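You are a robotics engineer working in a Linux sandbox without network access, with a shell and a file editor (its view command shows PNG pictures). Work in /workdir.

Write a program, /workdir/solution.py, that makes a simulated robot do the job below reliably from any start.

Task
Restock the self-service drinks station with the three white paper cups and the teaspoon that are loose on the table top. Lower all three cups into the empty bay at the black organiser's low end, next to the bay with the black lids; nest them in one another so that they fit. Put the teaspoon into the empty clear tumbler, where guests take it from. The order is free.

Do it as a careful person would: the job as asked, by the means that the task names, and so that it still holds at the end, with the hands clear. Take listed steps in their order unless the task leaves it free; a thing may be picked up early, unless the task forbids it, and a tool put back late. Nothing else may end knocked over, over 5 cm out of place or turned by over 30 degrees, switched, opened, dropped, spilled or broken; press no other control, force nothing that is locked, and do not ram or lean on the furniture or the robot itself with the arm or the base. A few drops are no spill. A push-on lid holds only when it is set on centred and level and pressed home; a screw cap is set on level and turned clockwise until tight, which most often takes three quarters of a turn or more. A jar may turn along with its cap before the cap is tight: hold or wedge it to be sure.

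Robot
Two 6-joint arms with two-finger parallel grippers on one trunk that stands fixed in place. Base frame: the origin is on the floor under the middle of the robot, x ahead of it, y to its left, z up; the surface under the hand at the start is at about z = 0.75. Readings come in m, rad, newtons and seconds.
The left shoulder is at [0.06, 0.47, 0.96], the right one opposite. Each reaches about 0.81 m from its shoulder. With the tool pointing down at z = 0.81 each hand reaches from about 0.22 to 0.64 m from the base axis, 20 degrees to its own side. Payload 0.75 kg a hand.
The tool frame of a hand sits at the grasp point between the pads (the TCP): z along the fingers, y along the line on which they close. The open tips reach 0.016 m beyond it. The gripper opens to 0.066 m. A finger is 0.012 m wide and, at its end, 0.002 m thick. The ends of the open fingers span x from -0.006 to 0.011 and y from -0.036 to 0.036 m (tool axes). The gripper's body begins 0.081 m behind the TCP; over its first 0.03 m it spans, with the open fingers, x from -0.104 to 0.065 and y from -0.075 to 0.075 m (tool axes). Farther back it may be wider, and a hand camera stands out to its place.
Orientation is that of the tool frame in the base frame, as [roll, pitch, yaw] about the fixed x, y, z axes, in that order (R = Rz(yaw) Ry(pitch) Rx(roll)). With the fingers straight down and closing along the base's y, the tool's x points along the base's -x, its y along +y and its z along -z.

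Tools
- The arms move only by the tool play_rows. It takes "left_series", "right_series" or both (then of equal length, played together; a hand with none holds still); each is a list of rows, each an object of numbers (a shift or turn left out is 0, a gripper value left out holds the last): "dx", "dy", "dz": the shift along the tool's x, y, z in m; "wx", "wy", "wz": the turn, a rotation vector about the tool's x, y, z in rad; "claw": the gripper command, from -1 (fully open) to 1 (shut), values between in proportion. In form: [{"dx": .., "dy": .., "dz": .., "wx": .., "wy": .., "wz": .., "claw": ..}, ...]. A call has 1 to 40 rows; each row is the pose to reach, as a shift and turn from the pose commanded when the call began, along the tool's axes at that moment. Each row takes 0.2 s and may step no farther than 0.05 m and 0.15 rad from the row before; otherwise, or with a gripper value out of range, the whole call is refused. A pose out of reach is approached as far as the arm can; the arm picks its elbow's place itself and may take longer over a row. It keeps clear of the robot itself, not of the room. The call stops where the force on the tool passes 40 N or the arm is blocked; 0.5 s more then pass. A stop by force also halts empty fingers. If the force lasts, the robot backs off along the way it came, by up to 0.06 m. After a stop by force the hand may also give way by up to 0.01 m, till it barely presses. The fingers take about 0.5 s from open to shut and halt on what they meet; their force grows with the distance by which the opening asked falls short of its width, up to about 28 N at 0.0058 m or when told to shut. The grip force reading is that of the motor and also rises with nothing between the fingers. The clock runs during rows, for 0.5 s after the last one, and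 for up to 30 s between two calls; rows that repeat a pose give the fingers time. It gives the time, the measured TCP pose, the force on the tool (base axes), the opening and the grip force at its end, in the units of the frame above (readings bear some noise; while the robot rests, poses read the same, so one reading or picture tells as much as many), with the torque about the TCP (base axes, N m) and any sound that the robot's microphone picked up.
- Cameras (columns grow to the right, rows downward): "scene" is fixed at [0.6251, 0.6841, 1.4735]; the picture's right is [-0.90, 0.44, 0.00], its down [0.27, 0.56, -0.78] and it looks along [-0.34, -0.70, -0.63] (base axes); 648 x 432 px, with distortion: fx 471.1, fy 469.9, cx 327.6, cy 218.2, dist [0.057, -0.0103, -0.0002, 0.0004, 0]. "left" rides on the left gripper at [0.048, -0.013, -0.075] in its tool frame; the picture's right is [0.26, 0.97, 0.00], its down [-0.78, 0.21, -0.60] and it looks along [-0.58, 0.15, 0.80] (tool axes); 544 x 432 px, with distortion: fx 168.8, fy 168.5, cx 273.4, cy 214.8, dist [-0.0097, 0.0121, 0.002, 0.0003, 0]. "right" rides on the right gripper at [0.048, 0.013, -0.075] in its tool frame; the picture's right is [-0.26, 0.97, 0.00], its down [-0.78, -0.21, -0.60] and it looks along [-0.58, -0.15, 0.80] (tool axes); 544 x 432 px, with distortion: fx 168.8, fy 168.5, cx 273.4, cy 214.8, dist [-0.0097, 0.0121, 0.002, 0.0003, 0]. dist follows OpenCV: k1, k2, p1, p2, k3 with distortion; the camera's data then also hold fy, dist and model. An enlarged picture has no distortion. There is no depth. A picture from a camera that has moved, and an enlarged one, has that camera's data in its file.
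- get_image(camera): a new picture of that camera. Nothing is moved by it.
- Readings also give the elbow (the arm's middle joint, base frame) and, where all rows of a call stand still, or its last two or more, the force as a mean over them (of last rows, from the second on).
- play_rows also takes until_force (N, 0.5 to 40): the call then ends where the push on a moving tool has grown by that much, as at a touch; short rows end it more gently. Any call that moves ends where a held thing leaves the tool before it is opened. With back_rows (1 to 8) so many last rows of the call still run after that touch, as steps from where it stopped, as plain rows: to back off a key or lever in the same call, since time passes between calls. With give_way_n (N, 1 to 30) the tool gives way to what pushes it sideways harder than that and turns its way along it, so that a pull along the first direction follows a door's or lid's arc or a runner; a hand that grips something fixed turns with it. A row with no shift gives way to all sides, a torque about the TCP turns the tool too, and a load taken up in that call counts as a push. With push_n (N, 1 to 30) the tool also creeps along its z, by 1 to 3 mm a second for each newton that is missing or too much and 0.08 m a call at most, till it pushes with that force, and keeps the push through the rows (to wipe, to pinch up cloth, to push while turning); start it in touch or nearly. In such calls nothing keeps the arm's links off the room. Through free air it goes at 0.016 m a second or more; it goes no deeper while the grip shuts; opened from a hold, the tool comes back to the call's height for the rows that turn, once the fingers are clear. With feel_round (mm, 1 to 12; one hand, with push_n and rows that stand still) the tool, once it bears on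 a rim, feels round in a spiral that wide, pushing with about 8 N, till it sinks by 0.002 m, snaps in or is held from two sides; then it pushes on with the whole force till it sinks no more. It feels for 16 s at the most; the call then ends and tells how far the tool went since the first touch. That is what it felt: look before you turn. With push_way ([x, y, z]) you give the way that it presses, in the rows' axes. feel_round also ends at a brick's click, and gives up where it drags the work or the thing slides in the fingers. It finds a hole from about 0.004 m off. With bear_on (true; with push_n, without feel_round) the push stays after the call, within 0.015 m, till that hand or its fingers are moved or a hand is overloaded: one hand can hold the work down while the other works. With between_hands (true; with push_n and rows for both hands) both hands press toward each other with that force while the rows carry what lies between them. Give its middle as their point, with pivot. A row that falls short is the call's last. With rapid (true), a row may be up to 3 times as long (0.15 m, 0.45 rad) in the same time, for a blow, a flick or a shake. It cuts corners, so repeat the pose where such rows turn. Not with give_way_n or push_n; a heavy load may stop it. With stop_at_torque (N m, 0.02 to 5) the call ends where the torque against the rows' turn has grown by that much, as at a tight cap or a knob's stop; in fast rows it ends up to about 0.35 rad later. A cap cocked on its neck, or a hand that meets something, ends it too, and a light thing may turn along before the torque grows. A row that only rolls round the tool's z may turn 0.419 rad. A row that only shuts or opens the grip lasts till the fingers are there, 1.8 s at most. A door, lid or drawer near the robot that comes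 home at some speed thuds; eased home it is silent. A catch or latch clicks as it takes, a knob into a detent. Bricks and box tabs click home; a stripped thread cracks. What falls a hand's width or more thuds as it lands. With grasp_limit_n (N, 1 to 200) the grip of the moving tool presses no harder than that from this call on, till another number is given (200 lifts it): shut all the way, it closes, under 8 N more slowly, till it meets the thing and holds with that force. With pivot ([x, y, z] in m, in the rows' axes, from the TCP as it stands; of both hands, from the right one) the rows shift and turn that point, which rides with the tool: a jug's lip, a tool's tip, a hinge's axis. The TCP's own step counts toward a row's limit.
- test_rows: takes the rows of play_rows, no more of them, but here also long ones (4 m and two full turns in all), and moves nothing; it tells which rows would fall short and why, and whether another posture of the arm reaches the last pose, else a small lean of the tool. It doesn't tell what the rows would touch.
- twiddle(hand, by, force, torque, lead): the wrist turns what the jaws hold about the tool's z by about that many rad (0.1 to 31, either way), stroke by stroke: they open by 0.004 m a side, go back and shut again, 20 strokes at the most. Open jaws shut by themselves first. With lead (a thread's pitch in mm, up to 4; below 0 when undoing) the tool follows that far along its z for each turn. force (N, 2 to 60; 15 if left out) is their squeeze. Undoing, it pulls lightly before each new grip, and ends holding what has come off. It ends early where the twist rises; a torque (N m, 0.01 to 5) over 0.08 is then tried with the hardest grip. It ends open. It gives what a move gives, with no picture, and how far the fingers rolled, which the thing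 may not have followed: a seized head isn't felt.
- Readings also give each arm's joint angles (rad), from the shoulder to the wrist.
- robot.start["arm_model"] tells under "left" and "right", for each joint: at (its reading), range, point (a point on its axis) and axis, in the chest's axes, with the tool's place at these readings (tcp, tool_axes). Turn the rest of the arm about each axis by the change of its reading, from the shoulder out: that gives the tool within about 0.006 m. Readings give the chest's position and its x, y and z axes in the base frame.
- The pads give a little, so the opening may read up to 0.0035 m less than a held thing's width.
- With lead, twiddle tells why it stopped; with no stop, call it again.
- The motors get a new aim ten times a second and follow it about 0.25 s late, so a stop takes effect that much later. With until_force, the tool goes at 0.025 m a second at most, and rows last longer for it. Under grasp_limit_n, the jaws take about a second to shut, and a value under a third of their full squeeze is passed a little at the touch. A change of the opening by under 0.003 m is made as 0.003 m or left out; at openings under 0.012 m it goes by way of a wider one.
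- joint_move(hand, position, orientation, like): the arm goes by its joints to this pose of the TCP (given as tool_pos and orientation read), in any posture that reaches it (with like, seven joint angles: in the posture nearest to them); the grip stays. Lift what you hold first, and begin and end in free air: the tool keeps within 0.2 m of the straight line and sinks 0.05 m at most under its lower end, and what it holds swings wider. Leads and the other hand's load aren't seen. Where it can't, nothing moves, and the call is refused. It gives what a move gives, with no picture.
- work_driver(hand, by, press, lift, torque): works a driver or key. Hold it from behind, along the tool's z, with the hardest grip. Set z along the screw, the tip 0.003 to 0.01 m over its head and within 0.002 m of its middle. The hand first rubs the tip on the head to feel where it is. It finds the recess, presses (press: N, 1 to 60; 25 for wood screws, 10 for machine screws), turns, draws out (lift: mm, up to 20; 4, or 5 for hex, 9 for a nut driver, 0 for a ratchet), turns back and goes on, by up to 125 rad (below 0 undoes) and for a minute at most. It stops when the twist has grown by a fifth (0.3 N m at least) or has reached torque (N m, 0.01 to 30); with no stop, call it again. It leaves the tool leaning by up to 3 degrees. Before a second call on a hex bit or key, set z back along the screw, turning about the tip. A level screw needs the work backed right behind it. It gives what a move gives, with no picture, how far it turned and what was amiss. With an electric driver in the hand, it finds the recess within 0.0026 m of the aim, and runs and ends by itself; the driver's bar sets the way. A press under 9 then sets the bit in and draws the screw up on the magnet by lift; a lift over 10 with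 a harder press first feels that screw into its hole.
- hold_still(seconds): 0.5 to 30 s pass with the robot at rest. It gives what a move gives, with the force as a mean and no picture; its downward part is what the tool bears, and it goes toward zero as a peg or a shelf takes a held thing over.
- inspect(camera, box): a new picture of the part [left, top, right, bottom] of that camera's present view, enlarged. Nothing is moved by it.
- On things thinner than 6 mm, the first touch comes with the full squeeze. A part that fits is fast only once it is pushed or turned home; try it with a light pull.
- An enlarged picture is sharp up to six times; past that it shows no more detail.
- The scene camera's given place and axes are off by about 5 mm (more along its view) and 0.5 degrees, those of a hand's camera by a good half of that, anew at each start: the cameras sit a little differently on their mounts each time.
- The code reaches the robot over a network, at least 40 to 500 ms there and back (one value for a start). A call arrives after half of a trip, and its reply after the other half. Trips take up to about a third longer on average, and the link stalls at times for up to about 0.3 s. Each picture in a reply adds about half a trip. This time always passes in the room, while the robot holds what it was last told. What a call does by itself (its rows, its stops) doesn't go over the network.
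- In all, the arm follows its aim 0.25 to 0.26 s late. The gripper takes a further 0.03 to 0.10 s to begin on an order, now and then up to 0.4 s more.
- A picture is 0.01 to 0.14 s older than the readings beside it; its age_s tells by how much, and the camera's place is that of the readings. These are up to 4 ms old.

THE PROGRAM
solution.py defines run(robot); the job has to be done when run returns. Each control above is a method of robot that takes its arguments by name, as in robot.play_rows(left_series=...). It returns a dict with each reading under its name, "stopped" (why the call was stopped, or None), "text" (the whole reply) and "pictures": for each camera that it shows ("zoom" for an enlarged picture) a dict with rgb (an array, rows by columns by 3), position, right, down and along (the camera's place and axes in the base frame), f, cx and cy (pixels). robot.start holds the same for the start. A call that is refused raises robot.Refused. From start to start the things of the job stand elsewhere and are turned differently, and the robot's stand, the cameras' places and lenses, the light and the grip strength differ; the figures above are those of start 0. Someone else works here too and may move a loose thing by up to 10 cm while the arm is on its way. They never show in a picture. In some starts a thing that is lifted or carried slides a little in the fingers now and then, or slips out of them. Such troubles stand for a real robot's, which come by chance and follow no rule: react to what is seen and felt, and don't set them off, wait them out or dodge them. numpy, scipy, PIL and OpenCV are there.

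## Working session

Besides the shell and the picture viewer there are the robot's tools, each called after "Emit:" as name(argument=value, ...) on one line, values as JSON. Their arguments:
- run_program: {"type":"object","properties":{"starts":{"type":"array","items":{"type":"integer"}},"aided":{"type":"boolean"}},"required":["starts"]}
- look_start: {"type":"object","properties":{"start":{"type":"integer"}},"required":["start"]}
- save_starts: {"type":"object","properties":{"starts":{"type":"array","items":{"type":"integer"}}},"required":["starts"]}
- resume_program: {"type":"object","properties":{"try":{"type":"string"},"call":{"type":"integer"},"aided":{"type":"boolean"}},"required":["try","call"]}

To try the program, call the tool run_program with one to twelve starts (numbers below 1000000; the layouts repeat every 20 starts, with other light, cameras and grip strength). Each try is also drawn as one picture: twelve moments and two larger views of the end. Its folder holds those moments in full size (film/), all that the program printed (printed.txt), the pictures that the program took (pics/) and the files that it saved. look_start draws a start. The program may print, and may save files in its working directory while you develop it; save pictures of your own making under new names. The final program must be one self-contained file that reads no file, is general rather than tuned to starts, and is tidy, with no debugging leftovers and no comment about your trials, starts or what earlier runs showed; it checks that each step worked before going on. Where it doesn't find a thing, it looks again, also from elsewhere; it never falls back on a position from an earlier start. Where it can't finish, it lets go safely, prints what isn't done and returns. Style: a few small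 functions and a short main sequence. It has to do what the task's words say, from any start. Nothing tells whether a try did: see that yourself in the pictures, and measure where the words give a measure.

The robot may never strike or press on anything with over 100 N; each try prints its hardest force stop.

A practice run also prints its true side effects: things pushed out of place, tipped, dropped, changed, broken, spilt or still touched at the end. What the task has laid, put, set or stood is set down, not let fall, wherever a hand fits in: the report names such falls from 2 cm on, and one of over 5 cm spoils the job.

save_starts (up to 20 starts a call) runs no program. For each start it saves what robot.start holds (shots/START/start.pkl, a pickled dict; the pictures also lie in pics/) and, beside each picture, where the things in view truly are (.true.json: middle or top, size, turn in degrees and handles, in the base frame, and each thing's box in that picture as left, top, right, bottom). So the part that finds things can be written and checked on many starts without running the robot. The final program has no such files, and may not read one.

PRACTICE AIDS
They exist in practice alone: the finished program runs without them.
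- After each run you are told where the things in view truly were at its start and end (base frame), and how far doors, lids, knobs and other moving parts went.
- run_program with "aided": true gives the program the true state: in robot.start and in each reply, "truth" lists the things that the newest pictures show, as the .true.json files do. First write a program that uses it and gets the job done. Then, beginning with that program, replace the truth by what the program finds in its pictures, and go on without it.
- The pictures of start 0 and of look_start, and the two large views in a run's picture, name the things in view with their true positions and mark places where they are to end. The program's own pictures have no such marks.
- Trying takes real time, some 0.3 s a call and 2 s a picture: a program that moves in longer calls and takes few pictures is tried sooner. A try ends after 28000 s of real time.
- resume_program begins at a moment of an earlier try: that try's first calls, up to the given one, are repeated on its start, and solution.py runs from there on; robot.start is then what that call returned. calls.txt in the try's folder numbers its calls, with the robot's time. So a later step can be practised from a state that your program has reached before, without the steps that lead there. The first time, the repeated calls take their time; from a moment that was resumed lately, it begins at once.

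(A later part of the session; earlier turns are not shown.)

Emit:
run_program(starts=[1,2,5,7,8,10,12,13,14,15,16,17], aided=true)

```text
start 1: the program ran to its end; ended at 1258 s after 363 calls; force stops 0; side effects: teaspoon on the floor; picture: runs/009_start1/film.png
truly, at the start (base frame, m): paper cup middle [0.442, 0.18, 0.815], turned 70.0 degrees; front left organiser bay top [0.596, 0.213, 0.753], turned -90.0 degrees; paper cup middle [0.346, 0.365, 0.815], turned 86.0 degrees; paper cup middle [0.288, 0.235, 0.815], turned 160.0 degrees; teaspoon middle [0.267, -0.05, 0.757], turned 47.0 degrees; tumbler middle [0.593, -0.122, 0.796], turned -69.0 degrees; cup lid middle [0.515, -0.625, 0.758], turned 10.0 degrees; cup lid middle [0.44, 0.559, 0.785], turned -48.0 degrees; cup lid middle [0.44, 0.559, 0.779], turned -115.0 degrees; cup lid middle [0.313, 0.531, 0.779], turned -115.0 degrees; plastic bag middle [0.38, 0.547, 0.773]; cup lid middle [0.44, 0.559, 0.773], turned 177.0 degrees; cup lid middle [0.313, 0.531, 0.773], turned 178.0 degrees; cup lid middle [0.44, 0.559, 0.767], turned 110.0 degrees; cup lid middle [0.313, 0.531, 0.767], turned 110.0 degrees; wooden tray middle [0.378, 0.536, 0.758], turned -89.0 degrees
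truly, at the end (base frame, m): paper cup middle [0.596, 0.213, 0.818], turned 22.0 degrees; paper cup middle [0.597, 0.212, 0.834], turned -23.0 degrees; paper cup middle [0.596, 0.213, 0.85], turned -158.0 degrees; teaspoon middle [0.158, -0.237, 0.027], turned 106.0 degrees; tumbler middle [0.593, -0.122, 0.796], turned -69.0 degrees; sponge middle [0.285, -0.77, 0.766]; cup lid middle [0.313, 0.531, 0.779], turned -115.0 degrees; cup lid middle [0.313, 0.531, 0.773], turned 178.0 degrees; cup lid middle [0.313, 0.531, 0.767], turned 110.0 degrees; plastic bag middle [0.38, 0.547, 0.773]; cup lid middle [0.44, 0.559, 0.785], turned -48.0 degrees; cup lid middle [0.44, 0.559, 0.779], turned -115.0 degrees; wooden tray middle [0.378, 0.536, 0.758], turned -89.0 degrees; cup lid middle [0.44, 0.559, 0.773], turned 177.0 degrees; cup lid middle [0.44, 0.559, 0.767], turned 110.0 degrees
280 the right arm stopped: stopped in row 19 (right hand): the held thing left the tool; the commanded pose is now the measured one
363 Not done: the teaspoon not seen in the tumbler

start 2: the program ran to its end; ended at 790 s after 263 calls; force stops 0; side effects: none; picture: runs/009_start2/film.png
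truly, at the start (base frame, m): paper cup middle [0.394, 0.235, 0.815], turned -88.0 degrees; front left organiser bay top [0.596, 0.213, 0.753], turned -90.0 degrees; paper cup middle [0.417, 0.373, 0.815], turned -113.0 degrees; paper cup middle [0.254, 0.25, 0.815], turned -18.0 degrees; teaspoon middle [0.24, -0.011, 0.757], turned -48.0 degrees; tumbler middle [0.504, -0.198, 0.796], turned 148.0 degrees; cup lid middle [0.44, 0.559, 0.785], turned -48.0 degrees; cup lid middle [0.44, 0.559, 0.779], turned -115.0 degrees; cup lid middle [0.44, 0.559, 0.773], turned 177.0 degrees; plastic bag middle [0.38, 0.547, 0.773]; cup lid middle [0.313, 0.531, 0.779], turned -115.0 degrees; cup lid middle [0.44, 0.559, 0.767], turned 110.0 degrees; cup lid middle [0.313, 0.531, 0.773], turned 178.0 degrees; wooden tray middle [0.378, 0.536, 0.758], turned -90.0 degrees; cup lid middle [0.313, 0.531, 0.767], turned 110.0 degrees; cup lid middle [0.596, 0.087, 0.791], turned 120.0 degrees
truly, at the end (base frame, m): paper cup middle [0.596, 0.211, 0.818], turned -161.0 degrees; paper cup middle [0.596, 0.211, 0.834], turned 155.0 degrees; paper cup middle [0.596, 0.211, 0.851], turned -79.0 degrees; teaspoon middle [0.24, -0.011, 0.757], turned -48.0 degrees; tumbler middle [0.504, -0.198, 0.796], turned 148.0 degrees; sponge middle [0.285, -0.77, 0.766]; cup lid middle [0.313, 0.531, 0.779], turned -115.0 degrees; cup lid middle [0.313, 0.531, 0.773], turned 178.0 degrees; cup lid middle [0.313, 0.531, 0.767], turned 110.0 degrees; plastic bag middle [0.38, 0.547, 0.773]; cup lid middle [0.44, 0.559, 0.785], turned -48.0 degrees; cup lid middle [0.44, 0.559, 0.779], turned -115.0 degrees; wooden tray middle [0.378, 0.536, 0.758], turned -90.0 degrees; cup lid middle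 [0.44, 0.559, 0.773], turned 177.0 degrees; cup lid middle [0.44, 0.559, 0.767], turned 110.0 degrees
263 Not done: the teaspoon not seen in the tumbler

start 5: the program ran to its end; ended at 1093 s after 331 calls; force stops 0; side effects: none; picture: runs/009_start5/film.png
truly, at the start (base frame, m): paper cup middle [0.422, 0.145, 0.815], turned 128.0 degrees; front left organiser bay top [0.596, 0.163, 0.753], turned -90.0 degrees; paper cup middle [0.415, 0.29, 0.815], turned -118.0 degrees; paper cup middle [0.266, 0.21, 0.815], turned -47.0 degrees; teaspoon middle [0.357, -0.043, 0.757], turned 114.0 degrees; tumbler middle [0.584, -0.105, 0.796], turned 154.0 degrees; cup lid middle [0.313, 0.481, 0.779], turned -115.0 degrees; cup lid middle [0.313, 0.481, 0.773], turned 178.0 degrees; cup lid middle [0.313, 0.481, 0.767], turned 110.0 degrees; plastic bag middle [0.38, 0.497, 0.773]; wooden tray middle [0.378, 0.486, 0.758], turned -90.0 degrees; cup lid middle [0.44, 0.509, 0.785], turned -48.0 degrees; cup lid middle [0.44, 0.509, 0.779], turned -115.0 degrees; cup lid middle [0.44, 0.509, 0.773], turned 177.0 degrees; cup lid middle [0.44, 0.509, 0.767], turned 110.0 degrees; cup lid middle [0.596, 0.037, 0.791], turned 120.0 degrees
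truly, at the end (base frame, m): paper cup middle [0.589, 0.165, 0.818], turned 67.0 degrees; front left organiser bay top [0.596, 0.163, 0.753], turned -90.0 degrees; paper cup middle [0.59, 0.165, 0.834], turned 111.0 degrees; paper cup middle [0.589, 0.165, 0.85], turned 177.0 degrees; teaspoon middle [0.596, -0.1, 0.817], turned -166.0 degrees; tumbler middle [0.584, -0.105, 0.796], turned 154.0 degrees; sponge middle [0.285, -0.82, 0.766]; cup lid middle [0.313, 0.481, 0.779], turned -115.0 degrees; cup lid middle [0.313, 0.481, 0.773], turned 178.0 degrees; cup lid middle [0.313, 0.481, 0.767], turned 110.0 degrees; plastic bag middle [0.38, 0.497, 0.773]; cup lid middle [0.44, 0.509, 0.785], turned -48.0 degrees
331 Done.

start 7: the program ran to its end; ended at 1131 s after 346 calls; force stops 0; side effects: none; picture: runs/009_start7/film.png
truly, at the start (base frame, m): paper cup middle [0.46, 0.2, 0.815], turned -99.0 degrees; front left organiser bay top [0.596, 0.213, 0.753], turned -90.0 degrees; paper cup middle [0.418, 0.333, 0.815], turned -63.0 degrees; paper cup middle [0.289, 0.234, 0.815], turned -166.0 degrees; teaspoon middle [0.299, 0.142, 0.757], turned -171.0 degrees; tumbler middle [0.565, -0.047, 0.796], turned 40.0 degrees; cup lid middle [0.515, -0.625, 0.758], turned 10.0 degrees; cup lid middle [0.515, -0.75, 0.758], turned -60.0 degrees; sponge middle [0.285, -0.77, 0.766]; cup lid middle [0.313, 0.531, 0.779], turned -115.0 degrees; cup lid middle [0.313, 0.531, 0.773], turned 178.0 degrees
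truly, at the end (base frame, m): paper cup middle [0.597, 0.208, 0.818], turned -130.0 degrees; front left organiser bay top [0.595, 0.213, 0.753], turned -90.0 degrees; paper cup middle [0.597, 0.208, 0.836], turned -141.0 degrees; paper cup middle [0.597, 0.208, 0.852], turned 59.0 degrees; teaspoon middle [0.576, -0.054, 0.817], turned 149.0 degrees; tumbler middle [0.565, -0.047, 0.796], turned 40.0 degrees; sponge middle [0.285, -0.77, 0.766]; cup lid middle [0.313, 0.531, 0.779], turned -115.0 degrees; cup lid middle [0.313, 0.531, 0.773], turned 178.0 degrees; cup lid middle [0.313, 0.531, 0.767], turned 110.0 degrees; plastic bag middle [0.38, 0.547, 0.773]; cup lid middle [0.44, 0.559, 0.785], turned -48.0 degrees; cup lid middle [0.44, 0.559, 0.779], turned -115.0 degrees; wooden tray middle [0.378, 0.536, 0.758], turned -89.0 degrees; cup lid middle [0.44, 0.559, 0.773], turned 177.0 degrees; cup lid middle [0.44, 0.559, 0.767], turned 110.0 degrees
346 Done.

start 8: the program ran to its end; ended at 1342 s after 413 calls; force stops 0; side effects: none; picture: runs/009_start8/film.png
truly, at the start (base frame, m): paper cup middle [0.471, 0.207, 0.815], turned 179.0 degrees; front left organiser bay top [0.596, 0.213, 0.753], turned -90.0 degrees; paper cup middle [0.424, 0.346, 0.815], turned 132.0 degrees; paper cup middle [0.247, 0.268, 0.815], turned -111.0 degrees; teaspoon middle [0.25, 0.024, 0.757], turned 38.0 degrees; tumbler middle [0.588, -0.065, 0.796], turned -64.0 degrees; cup lid middle [0.313, 0.531, 0.779], turned -115.0 degrees; cup lid middle [0.44, 0.559, 0.785], turned -48.0 degrees; cup lid middle [0.313, 0.531, 0.773], turned 178.0 degrees; plastic bag middle [0.38, 0.547, 0.773]; cup lid middle [0.44, 0.559, 0.779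], turned -115.0 degrees; cup lid middle [0.515, -0.625, 0.758], turned 10.0 degrees; cup lid middle [0.313, 0.531, 0.767], turned 110.0 degrees; cup lid middle [0.44, 0.559, 0.773], turned 177.0 degrees; wooden tray middle [0.378, 0.536, 0.758], turned -89.0 degrees; cup lid middle [0.44, 0.559, 0.767], turned 110.0 degrees
truly, at the end (base frame, m): paper cup middle [0.595, 0.215, 0.818], turned 134.0 degrees; paper cup middle [0.595, 0.214, 0.836], turned 56.0 degrees; paper cup middle [0.595, 0.214, 0.854], turned 157.0 degrees; teaspoon middle [0.594, -0.053, 0.817], turned -120.0 degrees; tumbler middle [0.588, -0.065, 0.796], turned -64.0 degrees; sponge middle [0.285, -0.77, 0.766]; cup lid middle [0.313, 0.531, 0.779], turned -115.0 degrees; cup lid middle [0.313, 0.531, 0.773], turned 178.0 degrees; cup lid middle [0.313, 0.531, 0.767], turned 110.0 degrees; plastic bag middle [0.38, 0.547, 0.773]; cup lid middle [0.44, 0.559, 0.785], turned -48.0 degrees; cup lid middle [0.44, 0.559, 0.779], turned -115.0 degrees; wooden tray middle [0.378, 0.536, 0.758], turned -89.0 degrees; cup lid middle [0.44, 0.559, 0.773], turned 177.0 degrees; cup lid middle [0.44, 0.559, 0.767], turned 110.0 degrees
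413 Done.

start 10: the program ran to its end; ended at 1050 s after 330 calls; force stops 0; side effects: none; picture: runs/009_start10/film.png
truly, at the start (base frame, m): paper cup middle [0.442, 0.165, 0.815], turned 71.0 degrees; front left organiser bay top [0.596, 0.163, 0.753], turned -90.0 degrees; paper cup middle [0.372, 0.288, 0.815], turned -171.0 degrees; paper cup middle [0.243, 0.209, 0.815], turned -95.0 degrees; teaspoon middle [0.357, -0.146, 0.757], turned -20.0 degrees; tumbler middle [0.599, -0.147, 0.796], turned -20.0 degrees; cup lid middle [0.596, 0.037, 0.791], turned 120.0 degrees; cup lid middle [0.596, 0.037, 0.785], turned 30.0 degrees
truly, at the end (base frame, m): paper cup middle [0.595, 0.164, 0.818], turned 131.0 degrees; front left organiser bay top [0.596, 0.163, 0.753], turned -90.0 degrees; paper cup middle [0.595, 0.164, 0.834], turned 39.0 degrees; paper cup middle [0.595, 0.164, 0.85], turned 145.0 degrees; teaspoon middle [0.602, -0.134, 0.817], turned -106.0 degrees; tumbler middle [0.599, -0.147, 0.796], turned -20.0 degrees; sponge middle [0.285, -0.82, 0.766]; cup lid middle [0.313, 0.481, 0.779], turned -115.0 degrees; cup lid middle [0.313, 0.481, 0.773], turned 178.0 degrees; cup lid middle [0.313, 0.481, 0.767], turned 110.0 degrees; plastic bag middle [0.38, 0.497, 0.773]; cup lid middle [0.44, 0.509, 0.785], turned -48.0 degrees
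330 Done.

start 12: the program ran to its end; ended at 1035 s after 328 calls; force stops 0; side effects: none; picture: runs/009_start12/film.png
truly, at the start (base frame, m): paper cup middle [0.441, 0.156, 0.815], turned 180.0 degrees; front left organiser bay top [0.596, 0.163, 0.753], turned -90.0 degrees; paper cup middle [0.404, 0.322, 0.815], turned -82.0 degrees; paper cup middle [0.233, 0.273, 0.815], turned 93.0 degrees; teaspoon middle [0.242, 0.059, 0.757], turned 79.0 degrees; tumbler middle [0.55, -0.207, 0.796], turned 14.0 degrees; cup lid middle [0.515, -0.675, 0.758], turned 10.0 degrees; cup lid middle [0.313, 0.481, 0.779], turned -115.0 degrees; cup lid middle [0.313, 0.481, 0.773], turned 178.0 degrees; cup lid middle [0.313, 0.481, 0.767], turned 110.0 degrees; plastic bag middle [0.38, 0.497, 0.773]; cup lid middle [0.44, 0.509, 0.785], turned -48.0 degrees; wooden tray middle [0.378, 0.486, 0.758], turned -89.0 degrees; cup lid middle [0.44, 0.509, 0.779], turned -115.0 degrees; cup lid middle [0.44, 0.509, 0.773], turned 177.0 degrees; cup lid middle [0.44, 0.509, 0.767], turned 110.0 degrees
truly, at the end (base frame, m): paper cup middle [0.591, 0.168, 0.818], turned 136.0 degrees; front left organiser bay top [0.596, 0.163, 0.753], turned -90.0 degrees; paper cup middle [0.591, 0.169, 0.834], turned 180.0 degrees; paper cup middle [0.591, 0.169, 0.85], turned -41.0 degrees; teaspoon middle [0.561, -0.213, 0.817], turned 153.0 degrees; tumbler middle [0.55, -0.207, 0.796], turned 14.0 degrees; sponge middle [0.285, -0.82, 0.766]; cup lid middle [0.313, 0.481, 0.779], turned -115.0 degrees; cup lid middle [0.313, 0.481, 0.773], turned 178.0 degrees; cup lid middle [0.313, 0.481, 0.767], turned 110.0 degrees; plastic bag middle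 [0.38, 0.497, 0.773]; cup lid middle [0.44, 0.509, 0.785], turned -48.0 degrees; cup lid middle [0.44, 0.509, 0.779], turned -115.0 degrees
328 Done.

start 13: the program ran to its end; ended at 1004 s after 326 calls; force stops 0; side effects: none; picture: runs/009_start13/film.png
truly, at the start (base frame, m): paper cup middle [0.449, 0.175, 0.815], turned -43.0 degrees; front left organiser bay top [0.596, 0.213, 0.753], turned -90.0 degrees; paper cup middle [0.416, 0.331, 0.815], turned -163.0 degrees; paper cup middle [0.264, 0.25, 0.815], turned 13.0 degrees; teaspoon middle [0.312, -0.105, 0.757], turned -143.0 degrees; tumbler middle [0.503, -0.15, 0.796], turned 154.0 degrees; cup lid middle [0.44, 0.559, 0.785], turned -48.0 degrees; cup lid middle [0.313, 0.531, 0.779], turned -115.0 degrees; cup lid middle [0.44, 0.559, 0.779], turned -115.0 degrees; plastic bag middle [0.38, 0.547, 0.773]; cup lid middle [0.313, 0.531, 0.773], turned 178.0 degrees; cup lid middle [0.44, 0.559, 0.773], turned 177.0 degrees; cup lid middle [0.313, 0.531, 0.767], turned 110.0 degrees; cup lid middle [0.44, 0.559, 0.767], turned 110.0 degrees; wooden tray middle [0.378, 0.536, 0.758], turned -89.0 degrees; cup lid middle [0.596, 0.087, 0.791], turned 120.0 degrees
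truly, at the end (base frame, m): paper cup middle [0.584, 0.206, 0.818], turned -91.0 degrees; paper cup middle [0.584, 0.206, 0.834], turned 114.0 degrees; paper cup middle [0.584, 0.206, 0.85], turned -44.0 degrees; teaspoon middle [0.503, -0.137, 0.817], turned -89.0 degrees; tumbler middle [0.503, -0.15, 0.796], turned 154.0 degrees; sponge middle [0.285, -0.77, 0.766]; cup lid middle [0.313, 0.531, 0.779], turned -115.0 degrees; cup lid middle [0.313, 0.531, 0.773], turned 178.0 degrees; cup lid middle [0.313, 0.531, 0.767], turned 110.0 degrees; plastic bag middle [0.38, 0.547, 0.773]; cup lid middle [0.44, 0.559, 0.785], turned -48.0 degrees; cup lid middle [0.44, 0.559, 0.779], turned -115.0 degrees; wooden tray middle [0.378, 0.536, 0.758], turned -89.0 degrees; cup lid middle [0.44, 0.559, 0.773], turned 177.0 degrees; cup lid middle [0.44, 0.559, 0.767], turned 110.0 degrees
326 Done.

start 14: the program ran to its end; ended at 894 s after 266 calls; force stops 0; side effects: none; picture: runs/009_start14/film.png
truly, at the start (base frame, m): paper cup middle [0.407, 0.131, 0.815], turned -15.0 degrees; front left organiser bay top [0.596, 0.163, 0.753], turned -90.0 degrees; paper cup middle [0.341, 0.307, 0.815], turned -55.0 degrees; paper cup middle [0.275, 0.157, 0.815], turned 8.0 degrees; teaspoon middle [0.232, 0.023, 0.757], turned -70.0 degrees; tumbler middle [0.55, -0.223, 0.796], turned 33.0 degrees; cup lid middle [0.596, 0.037, 0.791], turned 120.0 degrees; cup lid middle [0.596, 0.037, 0.785], turned 30.0 degrees
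truly, at the end (base frame, m): paper cup middle [0.598, 0.161, 0.818], turned 68.0 degrees; front left organiser bay top [0.596, 0.163, 0.753], turned -90.0 degrees; paper cup middle [0.598, 0.161, 0.835], turned 142.0 degrees; paper cup middle [0.597, 0.161, 0.851], turned -109.0 degrees; teaspoon middle [0.232, 0.023, 0.757], turned -70.0 degrees; tumbler middle [0.55, -0.223, 0.796], turned 33.0 degrees; sponge middle [0.285, -0.82, 0.766]; cup lid middle [0.313, 0.481, 0.779], turned -115.0 degrees; cup lid middle [0.313, 0.481, 0.773], turned 178.0 degrees; cup lid middle [0.313, 0.481, 0.767], turned 110.0 degrees; plastic bag middle [0.38, 0.497, 0.773]; cup lid middle [0.44, 0.509, 0.785], turned -48.0 degrees; cup lid middle [0.44, 0.509, 0.779], turned -115.0 degrees
266 Not done: the teaspoon not seen in the tumbler

start 15: the program ran to its end; ended at 1481 s after 458 calls; force stops 0; side effects: none; picture: runs/009_start15/film.png
truly, at the start (base frame, m): paper cup middle [0.455, 0.195, 0.815], turned 99.0 degrees; front left organiser bay top [0.596, 0.213, 0.753], turned -90.0 degrees; paper cup middle [0.412, 0.357, 0.815], turned 6.0 degrees; paper cup middle [0.275, 0.312, 0.815], turned -79.0 degrees; teaspoon middle [0.448, 0.02, 0.757], turned -149.0 degrees; tumbler middle [0.469, -0.147, 0.796], turned -105.0 degrees; cup lid middle [0.313, 0.531, 0.779], turned -115.0 degrees; cup lid middle [0.313, 0.531, 0.773], turned 178.0 degrees; cup lid middle [0.44, 0.559, 0.785], turned -48.0 degrees; plastic bag middle [0.38, 0.547, 0.773]; cup lid middle [0.313, 0.531, 0.767], turned 110.0 degrees; cup lid middle [0.44, 0.559, 0.779], turned -115.0 degrees; cup lid middle [0.44, 0.559, 0.773], turned 177.0 degrees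; wooden tray middle [0.378, 0.536, 0.758], turned -89.0 degrees; cup lid middle [0.44, 0.559, 0.767], turned 110.0 degrees; cup lid middle [0.596, 0.087, 0.791], turned 120.0 degrees
truly, at the end (base frame, m): paper cup middle [0.596, 0.215, 0.818], turned 57.0 degrees; paper cup middle [0.596, 0.215, 0.835], turned -85.0 degrees; paper cup middle [0.596, 0.215, 0.851], turned -155.0 degrees; teaspoon middle [0.482, -0.146, 0.817], turned -179.0 degrees; tumbler middle [0.469, -0.147, 0.796], turned -105.0 degrees; sponge middle [0.285, -0.77, 0.766]; cup lid middle [0.313, 0.531, 0.779], turned -115.0 degrees; cup lid middle [0.313, 0.531, 0.773], turned 178.0 degrees; cup lid middle [0.313, 0.531, 0.767], turned 110.0 degrees; plastic bag middle [0.38, 0.547, 0.773]; cup lid middle [0.44, 0.559, 0.785], turned -48.0 degrees; cup lid middle [0.44, 0.559, 0.779], turned -115.0 degrees; wooden tray middle [0.378, 0.536, 0.758], turned -89.0 degrees; cup lid middle [0.44, 0.559, 0.773], turned 177.0 degrees; cup lid middle [0.44, 0.559, 0.767], turned 110.0 degrees
135 the cup is no longer where it was
305 the left arm stopped: stopped in row 5 (left hand): the held thing left the tool; the commanded pose is now the measured one
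458 Done.

start 16: the program ran to its end; ended at 1422 s after 457 calls; force stops 0; side effects: none; picture: runs/009_start16/film.png
truly, at the start (base frame, m): paper cup middle [0.443, 0.154, 0.815], turned 75.0 degrees; front left organiser bay top [0.596, 0.163, 0.753], turned -90.0 degrees; paper cup middle [0.403, 0.302, 0.815], turned -164.0 degrees; paper cup middle [0.282, 0.286, 0.815], turned 175.0 degrees; teaspoon middle [0.345, -0.111, 0.757], turned -132.0 degrees; tumbler middle [0.596, -0.093, 0.796], turned 92.0 degrees; cup lid middle [0.313, 0.481, 0.779], turned -115.0 degrees; cup lid middle [0.313, 0.481, 0.773], turned 178.0 degrees; cup lid middle [0.313, 0.481, 0.767], turned 110.0 degrees; plastic bag middle [0.38, 0.497, 0.773]; wooden tray middle [0.378, 0.486, 0.758], turned -89.0 degrees; cup lid middle [0.44, 0.509, 0.785], turned -48.0 degrees; cup lid middle [0.44, 0.509, 0.779], turned -115.0 degrees; cup lid middle [0.44, 0.509, 0.773], turned 177.0 degrees; cup lid middle [0.44, 0.509, 0.767], turned 110.0 degrees; cup lid middle [0.596, 0.037, 0.791], turned 120.0 degrees
truly, at the end (base frame, m): paper cup middle [0.596, 0.161, 0.818], turned -179.0 degrees; front left organiser bay top [0.596, 0.163, 0.753], turned -90.0 degrees; paper cup middle [0.595, 0.161, 0.834], turned 50.0 degrees; paper cup middle [0.595, 0.161, 0.85], turned 25.0 degrees; teaspoon middle [0.609, -0.096, 0.817], turned 176.0 degrees; tumbler middle [0.596, -0.093, 0.796], turned 92.0 degrees; sponge middle [0.285, -0.82, 0.766]; cup lid middle [0.313, 0.481, 0.779], turned -115.0 degrees; cup lid middle [0.313, 0.481, 0.773], turned 178.0 degrees; cup lid middle [0.313, 0.481, 0.767], turned 110.0 degrees; plastic bag middle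 [0.38, 0.497, 0.773]; cup lid middle [0.44, 0.509, 0.785], turned -48.0 degrees
227 the left arm finds no free way
227 the left arm finds no free way
352 the teaspoon is no longer where it was
457 Done.

start 17: the program ran to its end; ended at 1181 s after 370 calls; force stops 0; side effects: none; picture: runs/009_start17/film.png
truly, at the start (base frame, m): paper cup middle [0.453, 0.201, 0.815], turned -27.0 degrees; front left organiser bay top [0.596, 0.213, 0.753], turned -90.0 degrees; paper cup middle [0.4, 0.355, 0.815], turned -4.0 degrees; paper cup middle [0.288, 0.287, 0.815], turned -100.0 degrees; teaspoon middle [0.322, -0.028, 0.757], turned -171.0 degrees; tumbler middle [0.508, -0.102, 0.796], turned 167.0 degrees; cup lid middle [0.313, 0.531, 0.779], turned -115.0 degrees; cup lid middle [0.313, 0.531, 0.773], turned 178.0 degrees; cup lid middle [0.313, 0.531, 0.767], turned 110.0 degrees; plastic bag middle [0.38, 0.547, 0.773]; cup lid middle [0.44, 0.559, 0.785], turned -48.0 degrees; wooden tray middle [0.378, 0.536, 0.758], turned -89.0 degrees; cup lid middle [0.44, 0.559, 0.779], turned -115.0 degrees; cup lid middle [0.44, 0.559, 0.773], turned 177.0 degrees; cup lid middle [0.44, 0.559, 0.767], turned 110.0 degrees; cup lid middle [0.596, 0.087, 0.791], turned 120.0 degrees
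truly, at the end (base frame, m): paper cup middle [0.594, 0.213, 0.818], turned -72.0 degrees; paper cup middle [0.594, 0.213, 0.836], turned -80.0 degrees; paper cup middle [0.595, 0.213, 0.851], turned 170.0 degrees; teaspoon middle [0.518, -0.11, 0.817], turned 146.0 degrees; tumbler middle [0.508, -0.102, 0.796], turned 167.0 degrees; sponge middle [0.285, -0.77, 0.766]; cup lid middle [0.313, 0.531, 0.779], turned -115.0 degrees; cup lid middle [0.313, 0.531, 0.773], turned 178.0 degrees; cup lid middle [0.313, 0.531, 0.767], turned 110.0 degrees; plastic bag middle [0.38, 0.547, 0.773]; cup lid middle [0.44, 0.559, 0.785], turned -48.0 degrees; cup lid middle [0.44, 0.559, 0.779], turned -115.0 degrees; wooden tray middle [0.378, 0.536, 0.758], turned -89.0 degrees; cup lid middle [0.44, 0.559, 0.773], turned 177.0 degrees; cup lid middle [0.44, 0.559, 0.767], turned 110.0 degrees
271 the teaspoon is no longer where it was
370 Done.
```

```bash
cd /workdir/runs; tail -32 009_start1/log.txt | cut -c1-330; echo; tail -4 009_start2/log.txt | cut -c1-330; echo; tail -4 009_start14/log.txt| cut -c1-330; echo; grep -n -B8 -A8 "left the tool" 009_start15/log.txt | cut -c1-300 | head -40
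```

```text
  settled [-0.4 -0.3  0.  -0.9 -6.3  1.1]
  grip 0 call 212 w 0.0017 tool [0.246 0.248 0.88 ] q [ 0.606 -0.144  2.466  0.669  0.675 -1.772] F [-0.1, 3.1, 7.8] widths [0.0017]
      truth 213 play_rows paper cup [0.287 0.234 0.828] tilt 1 yaw 160.0 [0.762, 0.894]
  [18] call 215 cup d [-1  0  0  4 22  0] at [0.287 0.235 0.893] score [1.19 1.16] w 0.0015
      truth 216 play_rows paper cup [0.447 0.208 1.008] tilt 2 yaw -178.0 [0.941, 1.076]
      truth 217 play_rows paper cup [0.595 0.213 0.986] tilt 0 yaw -155.0 [0.921, 1.051]
  [19] call 219 cup_rim d [0 0 2 4 6 0] at [0.595 0.216 0.899] score [0.97] w 0.0015
  [20] call 221 cup d [ 0 -1 -1 -1  1  0] at [0.594 0.216 1.05 ] score [1.2  1.16] w 0.0015
      truth 222 play_rows paper cup [0.596 0.214 0.978] tilt 0 yaw -155.0 [0.913, 1.043]
      truth 223 play_rows paper cup [0.596 0.215 0.888] tilt 1 yaw -155.0 [0.822, 0.953]
  [21] call 225 cup d [1 0 0 1 5 0] at [0.596 0.218 0.952] score [1.09 1.04] w 0.0015
      truth 226 play_rows paper cup [0.597 0.215 0.881] tilt 0 yaw -155.0 [0.816, 0.946]
      truth 228 play_rows paper cup [0.597 0.212 0.859] tilt 2 yaw -158.0 [0.793, 0.926]
  settled [-0.2 -0.6  0.2 -1.8 -2.  -0.7]
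      truth 229 play_rows paper cup [0.596 0.213 0.85 ] tilt 0 yaw -158.0 [0.785, 0.915]
  grip 0.022 call 229 w 0.022 tool [0.557 0.195 0.923] q [ 0.446  0.517  1.355  0.225  0.851 -0.77 ] F [6.8, -3.9, 2.6] widths [0.0015, 0.0015, 0.0015, 0.0015, 0.0015, 0.0015, 0.0015, 0.001]
[22] call 264 t 843 cpu 38 cups stack [0.596 0.215 0.913] bay [0.594 0.216 0.753] tumbler [ 0.592 -0.119  0.84 ] spoon [ 0.266 -0.048  0.75 ] scores [0.54 0.19] [0.97 0.3 ] [0.88 0.68] [0.81 0.5 ] 
  plan teaspoon table right q [1.121 0.727 1.486 0.017 1.057 0.298] tool z [-0.149  0.    -0.989] cpu 61
  [23] call 269 spoon d [0 0 0 0 0 6] at [ 0.267 -0.048  0.75 ] score [1.28] w 0.0202
  [24] call 272 spoon d [ 0  0  0  0  0 -3] at [ 0.266 -0.048  0.75 ] score [1.12] w 0.0202
  settled [-1.3 -1.3 -0.3 -5.1  5.1  2. ]
  grip 0 call 276 w 0.0062 tool [ 0.256 -0.058  0.767] q [1.122 0.728 1.486 0.016 1.062 0.292] F [-6.4, -12.1, 3.7] widths [0.0062]
      truth 277 play_rows teaspoon [ 0.267 -0.053  0.763] tilt 2 yaw 47.0 [0.754, 0.771]
  [25] call 279 spoon d [   2    0   -1  -87 -106   -7] at [ 0.266 -0.052  0.754] score [1.06 1.05] w 0.0062
   STOP 280 stopped in row 19 (right hand): the held thing left the tool; the commanded pose is now the measured one | t: 914.9 left_tool_pos: [0.2157, 0.6874, 1.127] left_orientation: [-3.117, -0.019, -2.216] left_ft_force: [-0.4, -0.2, 0.5] left_torque: [0.04, 0.04, 0.03] left_width: 0.0657 left_grasp_force: 0.0 left_joint ang
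      truth 280 play_rows teaspoon [ 0.149 -0.212  0.078] tilt 152 yaw 113.0 [0.041, 0.116]
>> 280 the right arm stopped: stopped in row 19 (right hand): the held thing left the tool; the commanded pose is now the measured one
      truth 281 play_rows teaspoon [ 0.157 -0.235  0.027] tilt 152 yaw 107.0 [-0.012, 0.067]
[26] call 314 t 1024 cpu 39 cups stack [0.596 0.215 0.913] bay [0.594 0.216 0.753] tumbler [ 0.592 -0.119  0.84 ] spoon None scores [0.5  0.24] [0.99 0.25] [0.87 0.55] [0.48 0.34] INCOMPLETE
[27] call 337 t 1134 cpu 55 cups stack [0.596 0.215 0.913] bay [0.594 0.216 0.753] tumbler [ 0.592 -0.12   0.84 ] spoon None scores [0.65 0.23] [1.   0.37] [0.91 0.65] [0.46 0.45] INCOMPLETE
[28] call 363 t 1258 cpu 79 cups stack [0.596 0.215 0.913] bay [0.594 0.216 0.753] tumbler [ 0.592 -0.119  0.841] spoon None scores [0.67 0.3 ] [1.   0.38] [0.94 0.69] [0.51 0.46] INCOMPLETE
>> 363 Not done: the teaspoon not seen in the tumbler

      truth 228 play_rows paper cup [0.596 0.211 0.851] tilt 0 yaw -79.0 [0.786, 0.916]
  grip 0.022 call 228 w 0.0214 tool [0.553 0.187 0.92 ] q [ 0.51   0.514  1.36   0.064  0.815 -0.657] F [0.4, 0.4, 4.0] widths [0.0017, 0.0017, 0.0014, 0.0017, 0.0014, 0.0014, 0.0014, 0.0014]
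[22] call 263 t 790 cpu 39 cups stack [0.591 0.207 0.915] bay [0.59  0.21  0.753] tumbler [ 0.496 -0.203  0.84 ] spoon [ 0.232 -0.014  0.75 ] scores [0.5  0.29] [0.98 0.33] [0.84 0.57] [0.67 0.46] 
>> 263 Not done: the teaspoon not seen in the tumbler

  settled [-0.3 -0.2 -0.1 -4.2  1.3 -7.4]
  grip 0.022 call 231 w 0.022 tool [0.55  0.152 0.923] q [ 0.449  0.524  1.445  0.656  0.669 -1.341] F [-2.6, 0.7, -0.5] widths [0.0023, 0.0023, 0.0023, 0.0023, 0.0023, 0.0023, 0.0023, 0.0023, 0.0023]
[22] call 266 t 894 cpu 36 cups stack [0.592 0.162 0.915] bay [0.591 0.165 0.753] tumbler [ 0.542 -0.222  0.841] spoon [0.224 0.025 0.75 ] scores [0.49 0.24] [1.   0.37] [0.85 0.67] [0.84 0.45] 
>> 266 Not done: the teaspoon not seen in the tumbler

75-[24] call 289 t 927 cpu 35 cups stack [0.595 0.215 0.914] bay [0.595 0.214 0.753] tumbler [ 0.468 -0.147  0.84 ] spoon [0.448 0.021 0.75 ] scores [0.7  0.29] [0.92 0.34] [0.94 0.93] [0.85 0.45] 
76-  plan teaspoon table left q [0.765 0.963 1.005 0.15  0.999 1.308] tool z [ 0.     0.199 -0.98 ] cpu 40
77-  [25] call 294 spoon d [-1  0  0  0  0  5] at [0.448 0.02  0.75 ] score [1.35] w 0.0204
78-  [26] call 297 spoon d [0 0 0 0 0 3] at [0.448 0.02  0.75 ] score [0.98] w 0.0204
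79-  settled [-0.6 -1.2  0.6 -3.7 -4.3  3.1]
80-  grip 0 call 301 w 0.0059 tool [0.463 0.035 0.768] q [0.77  0.961 1.012 0.145 0.997 1.326] F [-13.6, 13.9, 3.9] widths [0.0059]
81-      truth 302 play_rows teaspoon [0.443 0.026 0.757] tilt 3 yaw -151.0 [0.749, 0.765]
82-  [27] call 304 spoon d [  0   2   0  58  23 -33] at [0.442 0.027 0.749] score [0.86 0.85] w 0.0059
83:   STOP 305 stopped in row 5 (left hand): the held thing left the tool; the commanded pose is now the measured one | t: 993.1 left_tool_pos: [0.4587, 0.0523, 0.8162] left_orientation: [-2.974, -0.096, -2.52] left_ft_force: [-4.3, 5.0, -1.2] left_torque: [-0.22, -0.16, 0.08] left_width: 0.0 left_g
84-      truth 305 play_rows teaspoon [0.441 0.034 0.757] tilt 18 yaw -150.0 [0.746, 0.769]
85:>> 305 the left arm stopped: stopped in row 5 (left hand): the held thing left the tool; the commanded pose is now the measured one
86-[28] call 337 t 1096 cpu 32 cups stack [0.595 0.215 0.914] bay [0.595 0.214 0.753] tumbler [ 0.468 -0.147  0.841] spoon [0.441 0.035 0.75 ] scores [0.7  0.26] [0.91 0.32] [0.96 0.95] [0.81 0.42] 
87-  plan teaspoon table left q [0.752 0.911 1.109 0.167 0.95  1.233] tool z [ 0.     0.199 -0.98 ] cpu 36
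88-  [29] call 341 spoon d [  3   2   0   0   0 -11] at [0.444 0.037 0.75 ] score [1.19] w 0.0204
89-  [30] call 344 spoon d [2 1 0 0 0 1] at [0.446 0.038 0.75 ] score [0.86] w 0.0204
90-  settled [ 0.5  0.2 -0.1 -1.3 -4.2 -1.5]
91-  grip 0 call 348 w 0.0067 tool [0.465 0.051 0.768] q [0.742 0.916 1.102 0.167 0.95  1.212] F [-1.5, 1.8, 6.3] widths [0.0059, 0.0, 0.0, 0.0067]
92-      truth 349 play_rows teaspoon [0.438 0.039 0.758] tilt 14 yaw -152.0 [0.747, 0.768]
93-  [31] call 351 spoon d [ -5  -1  -1  17  31 -24] at [0.439 0.041 0.749] score [0.9  0.85] w 0.0067
```

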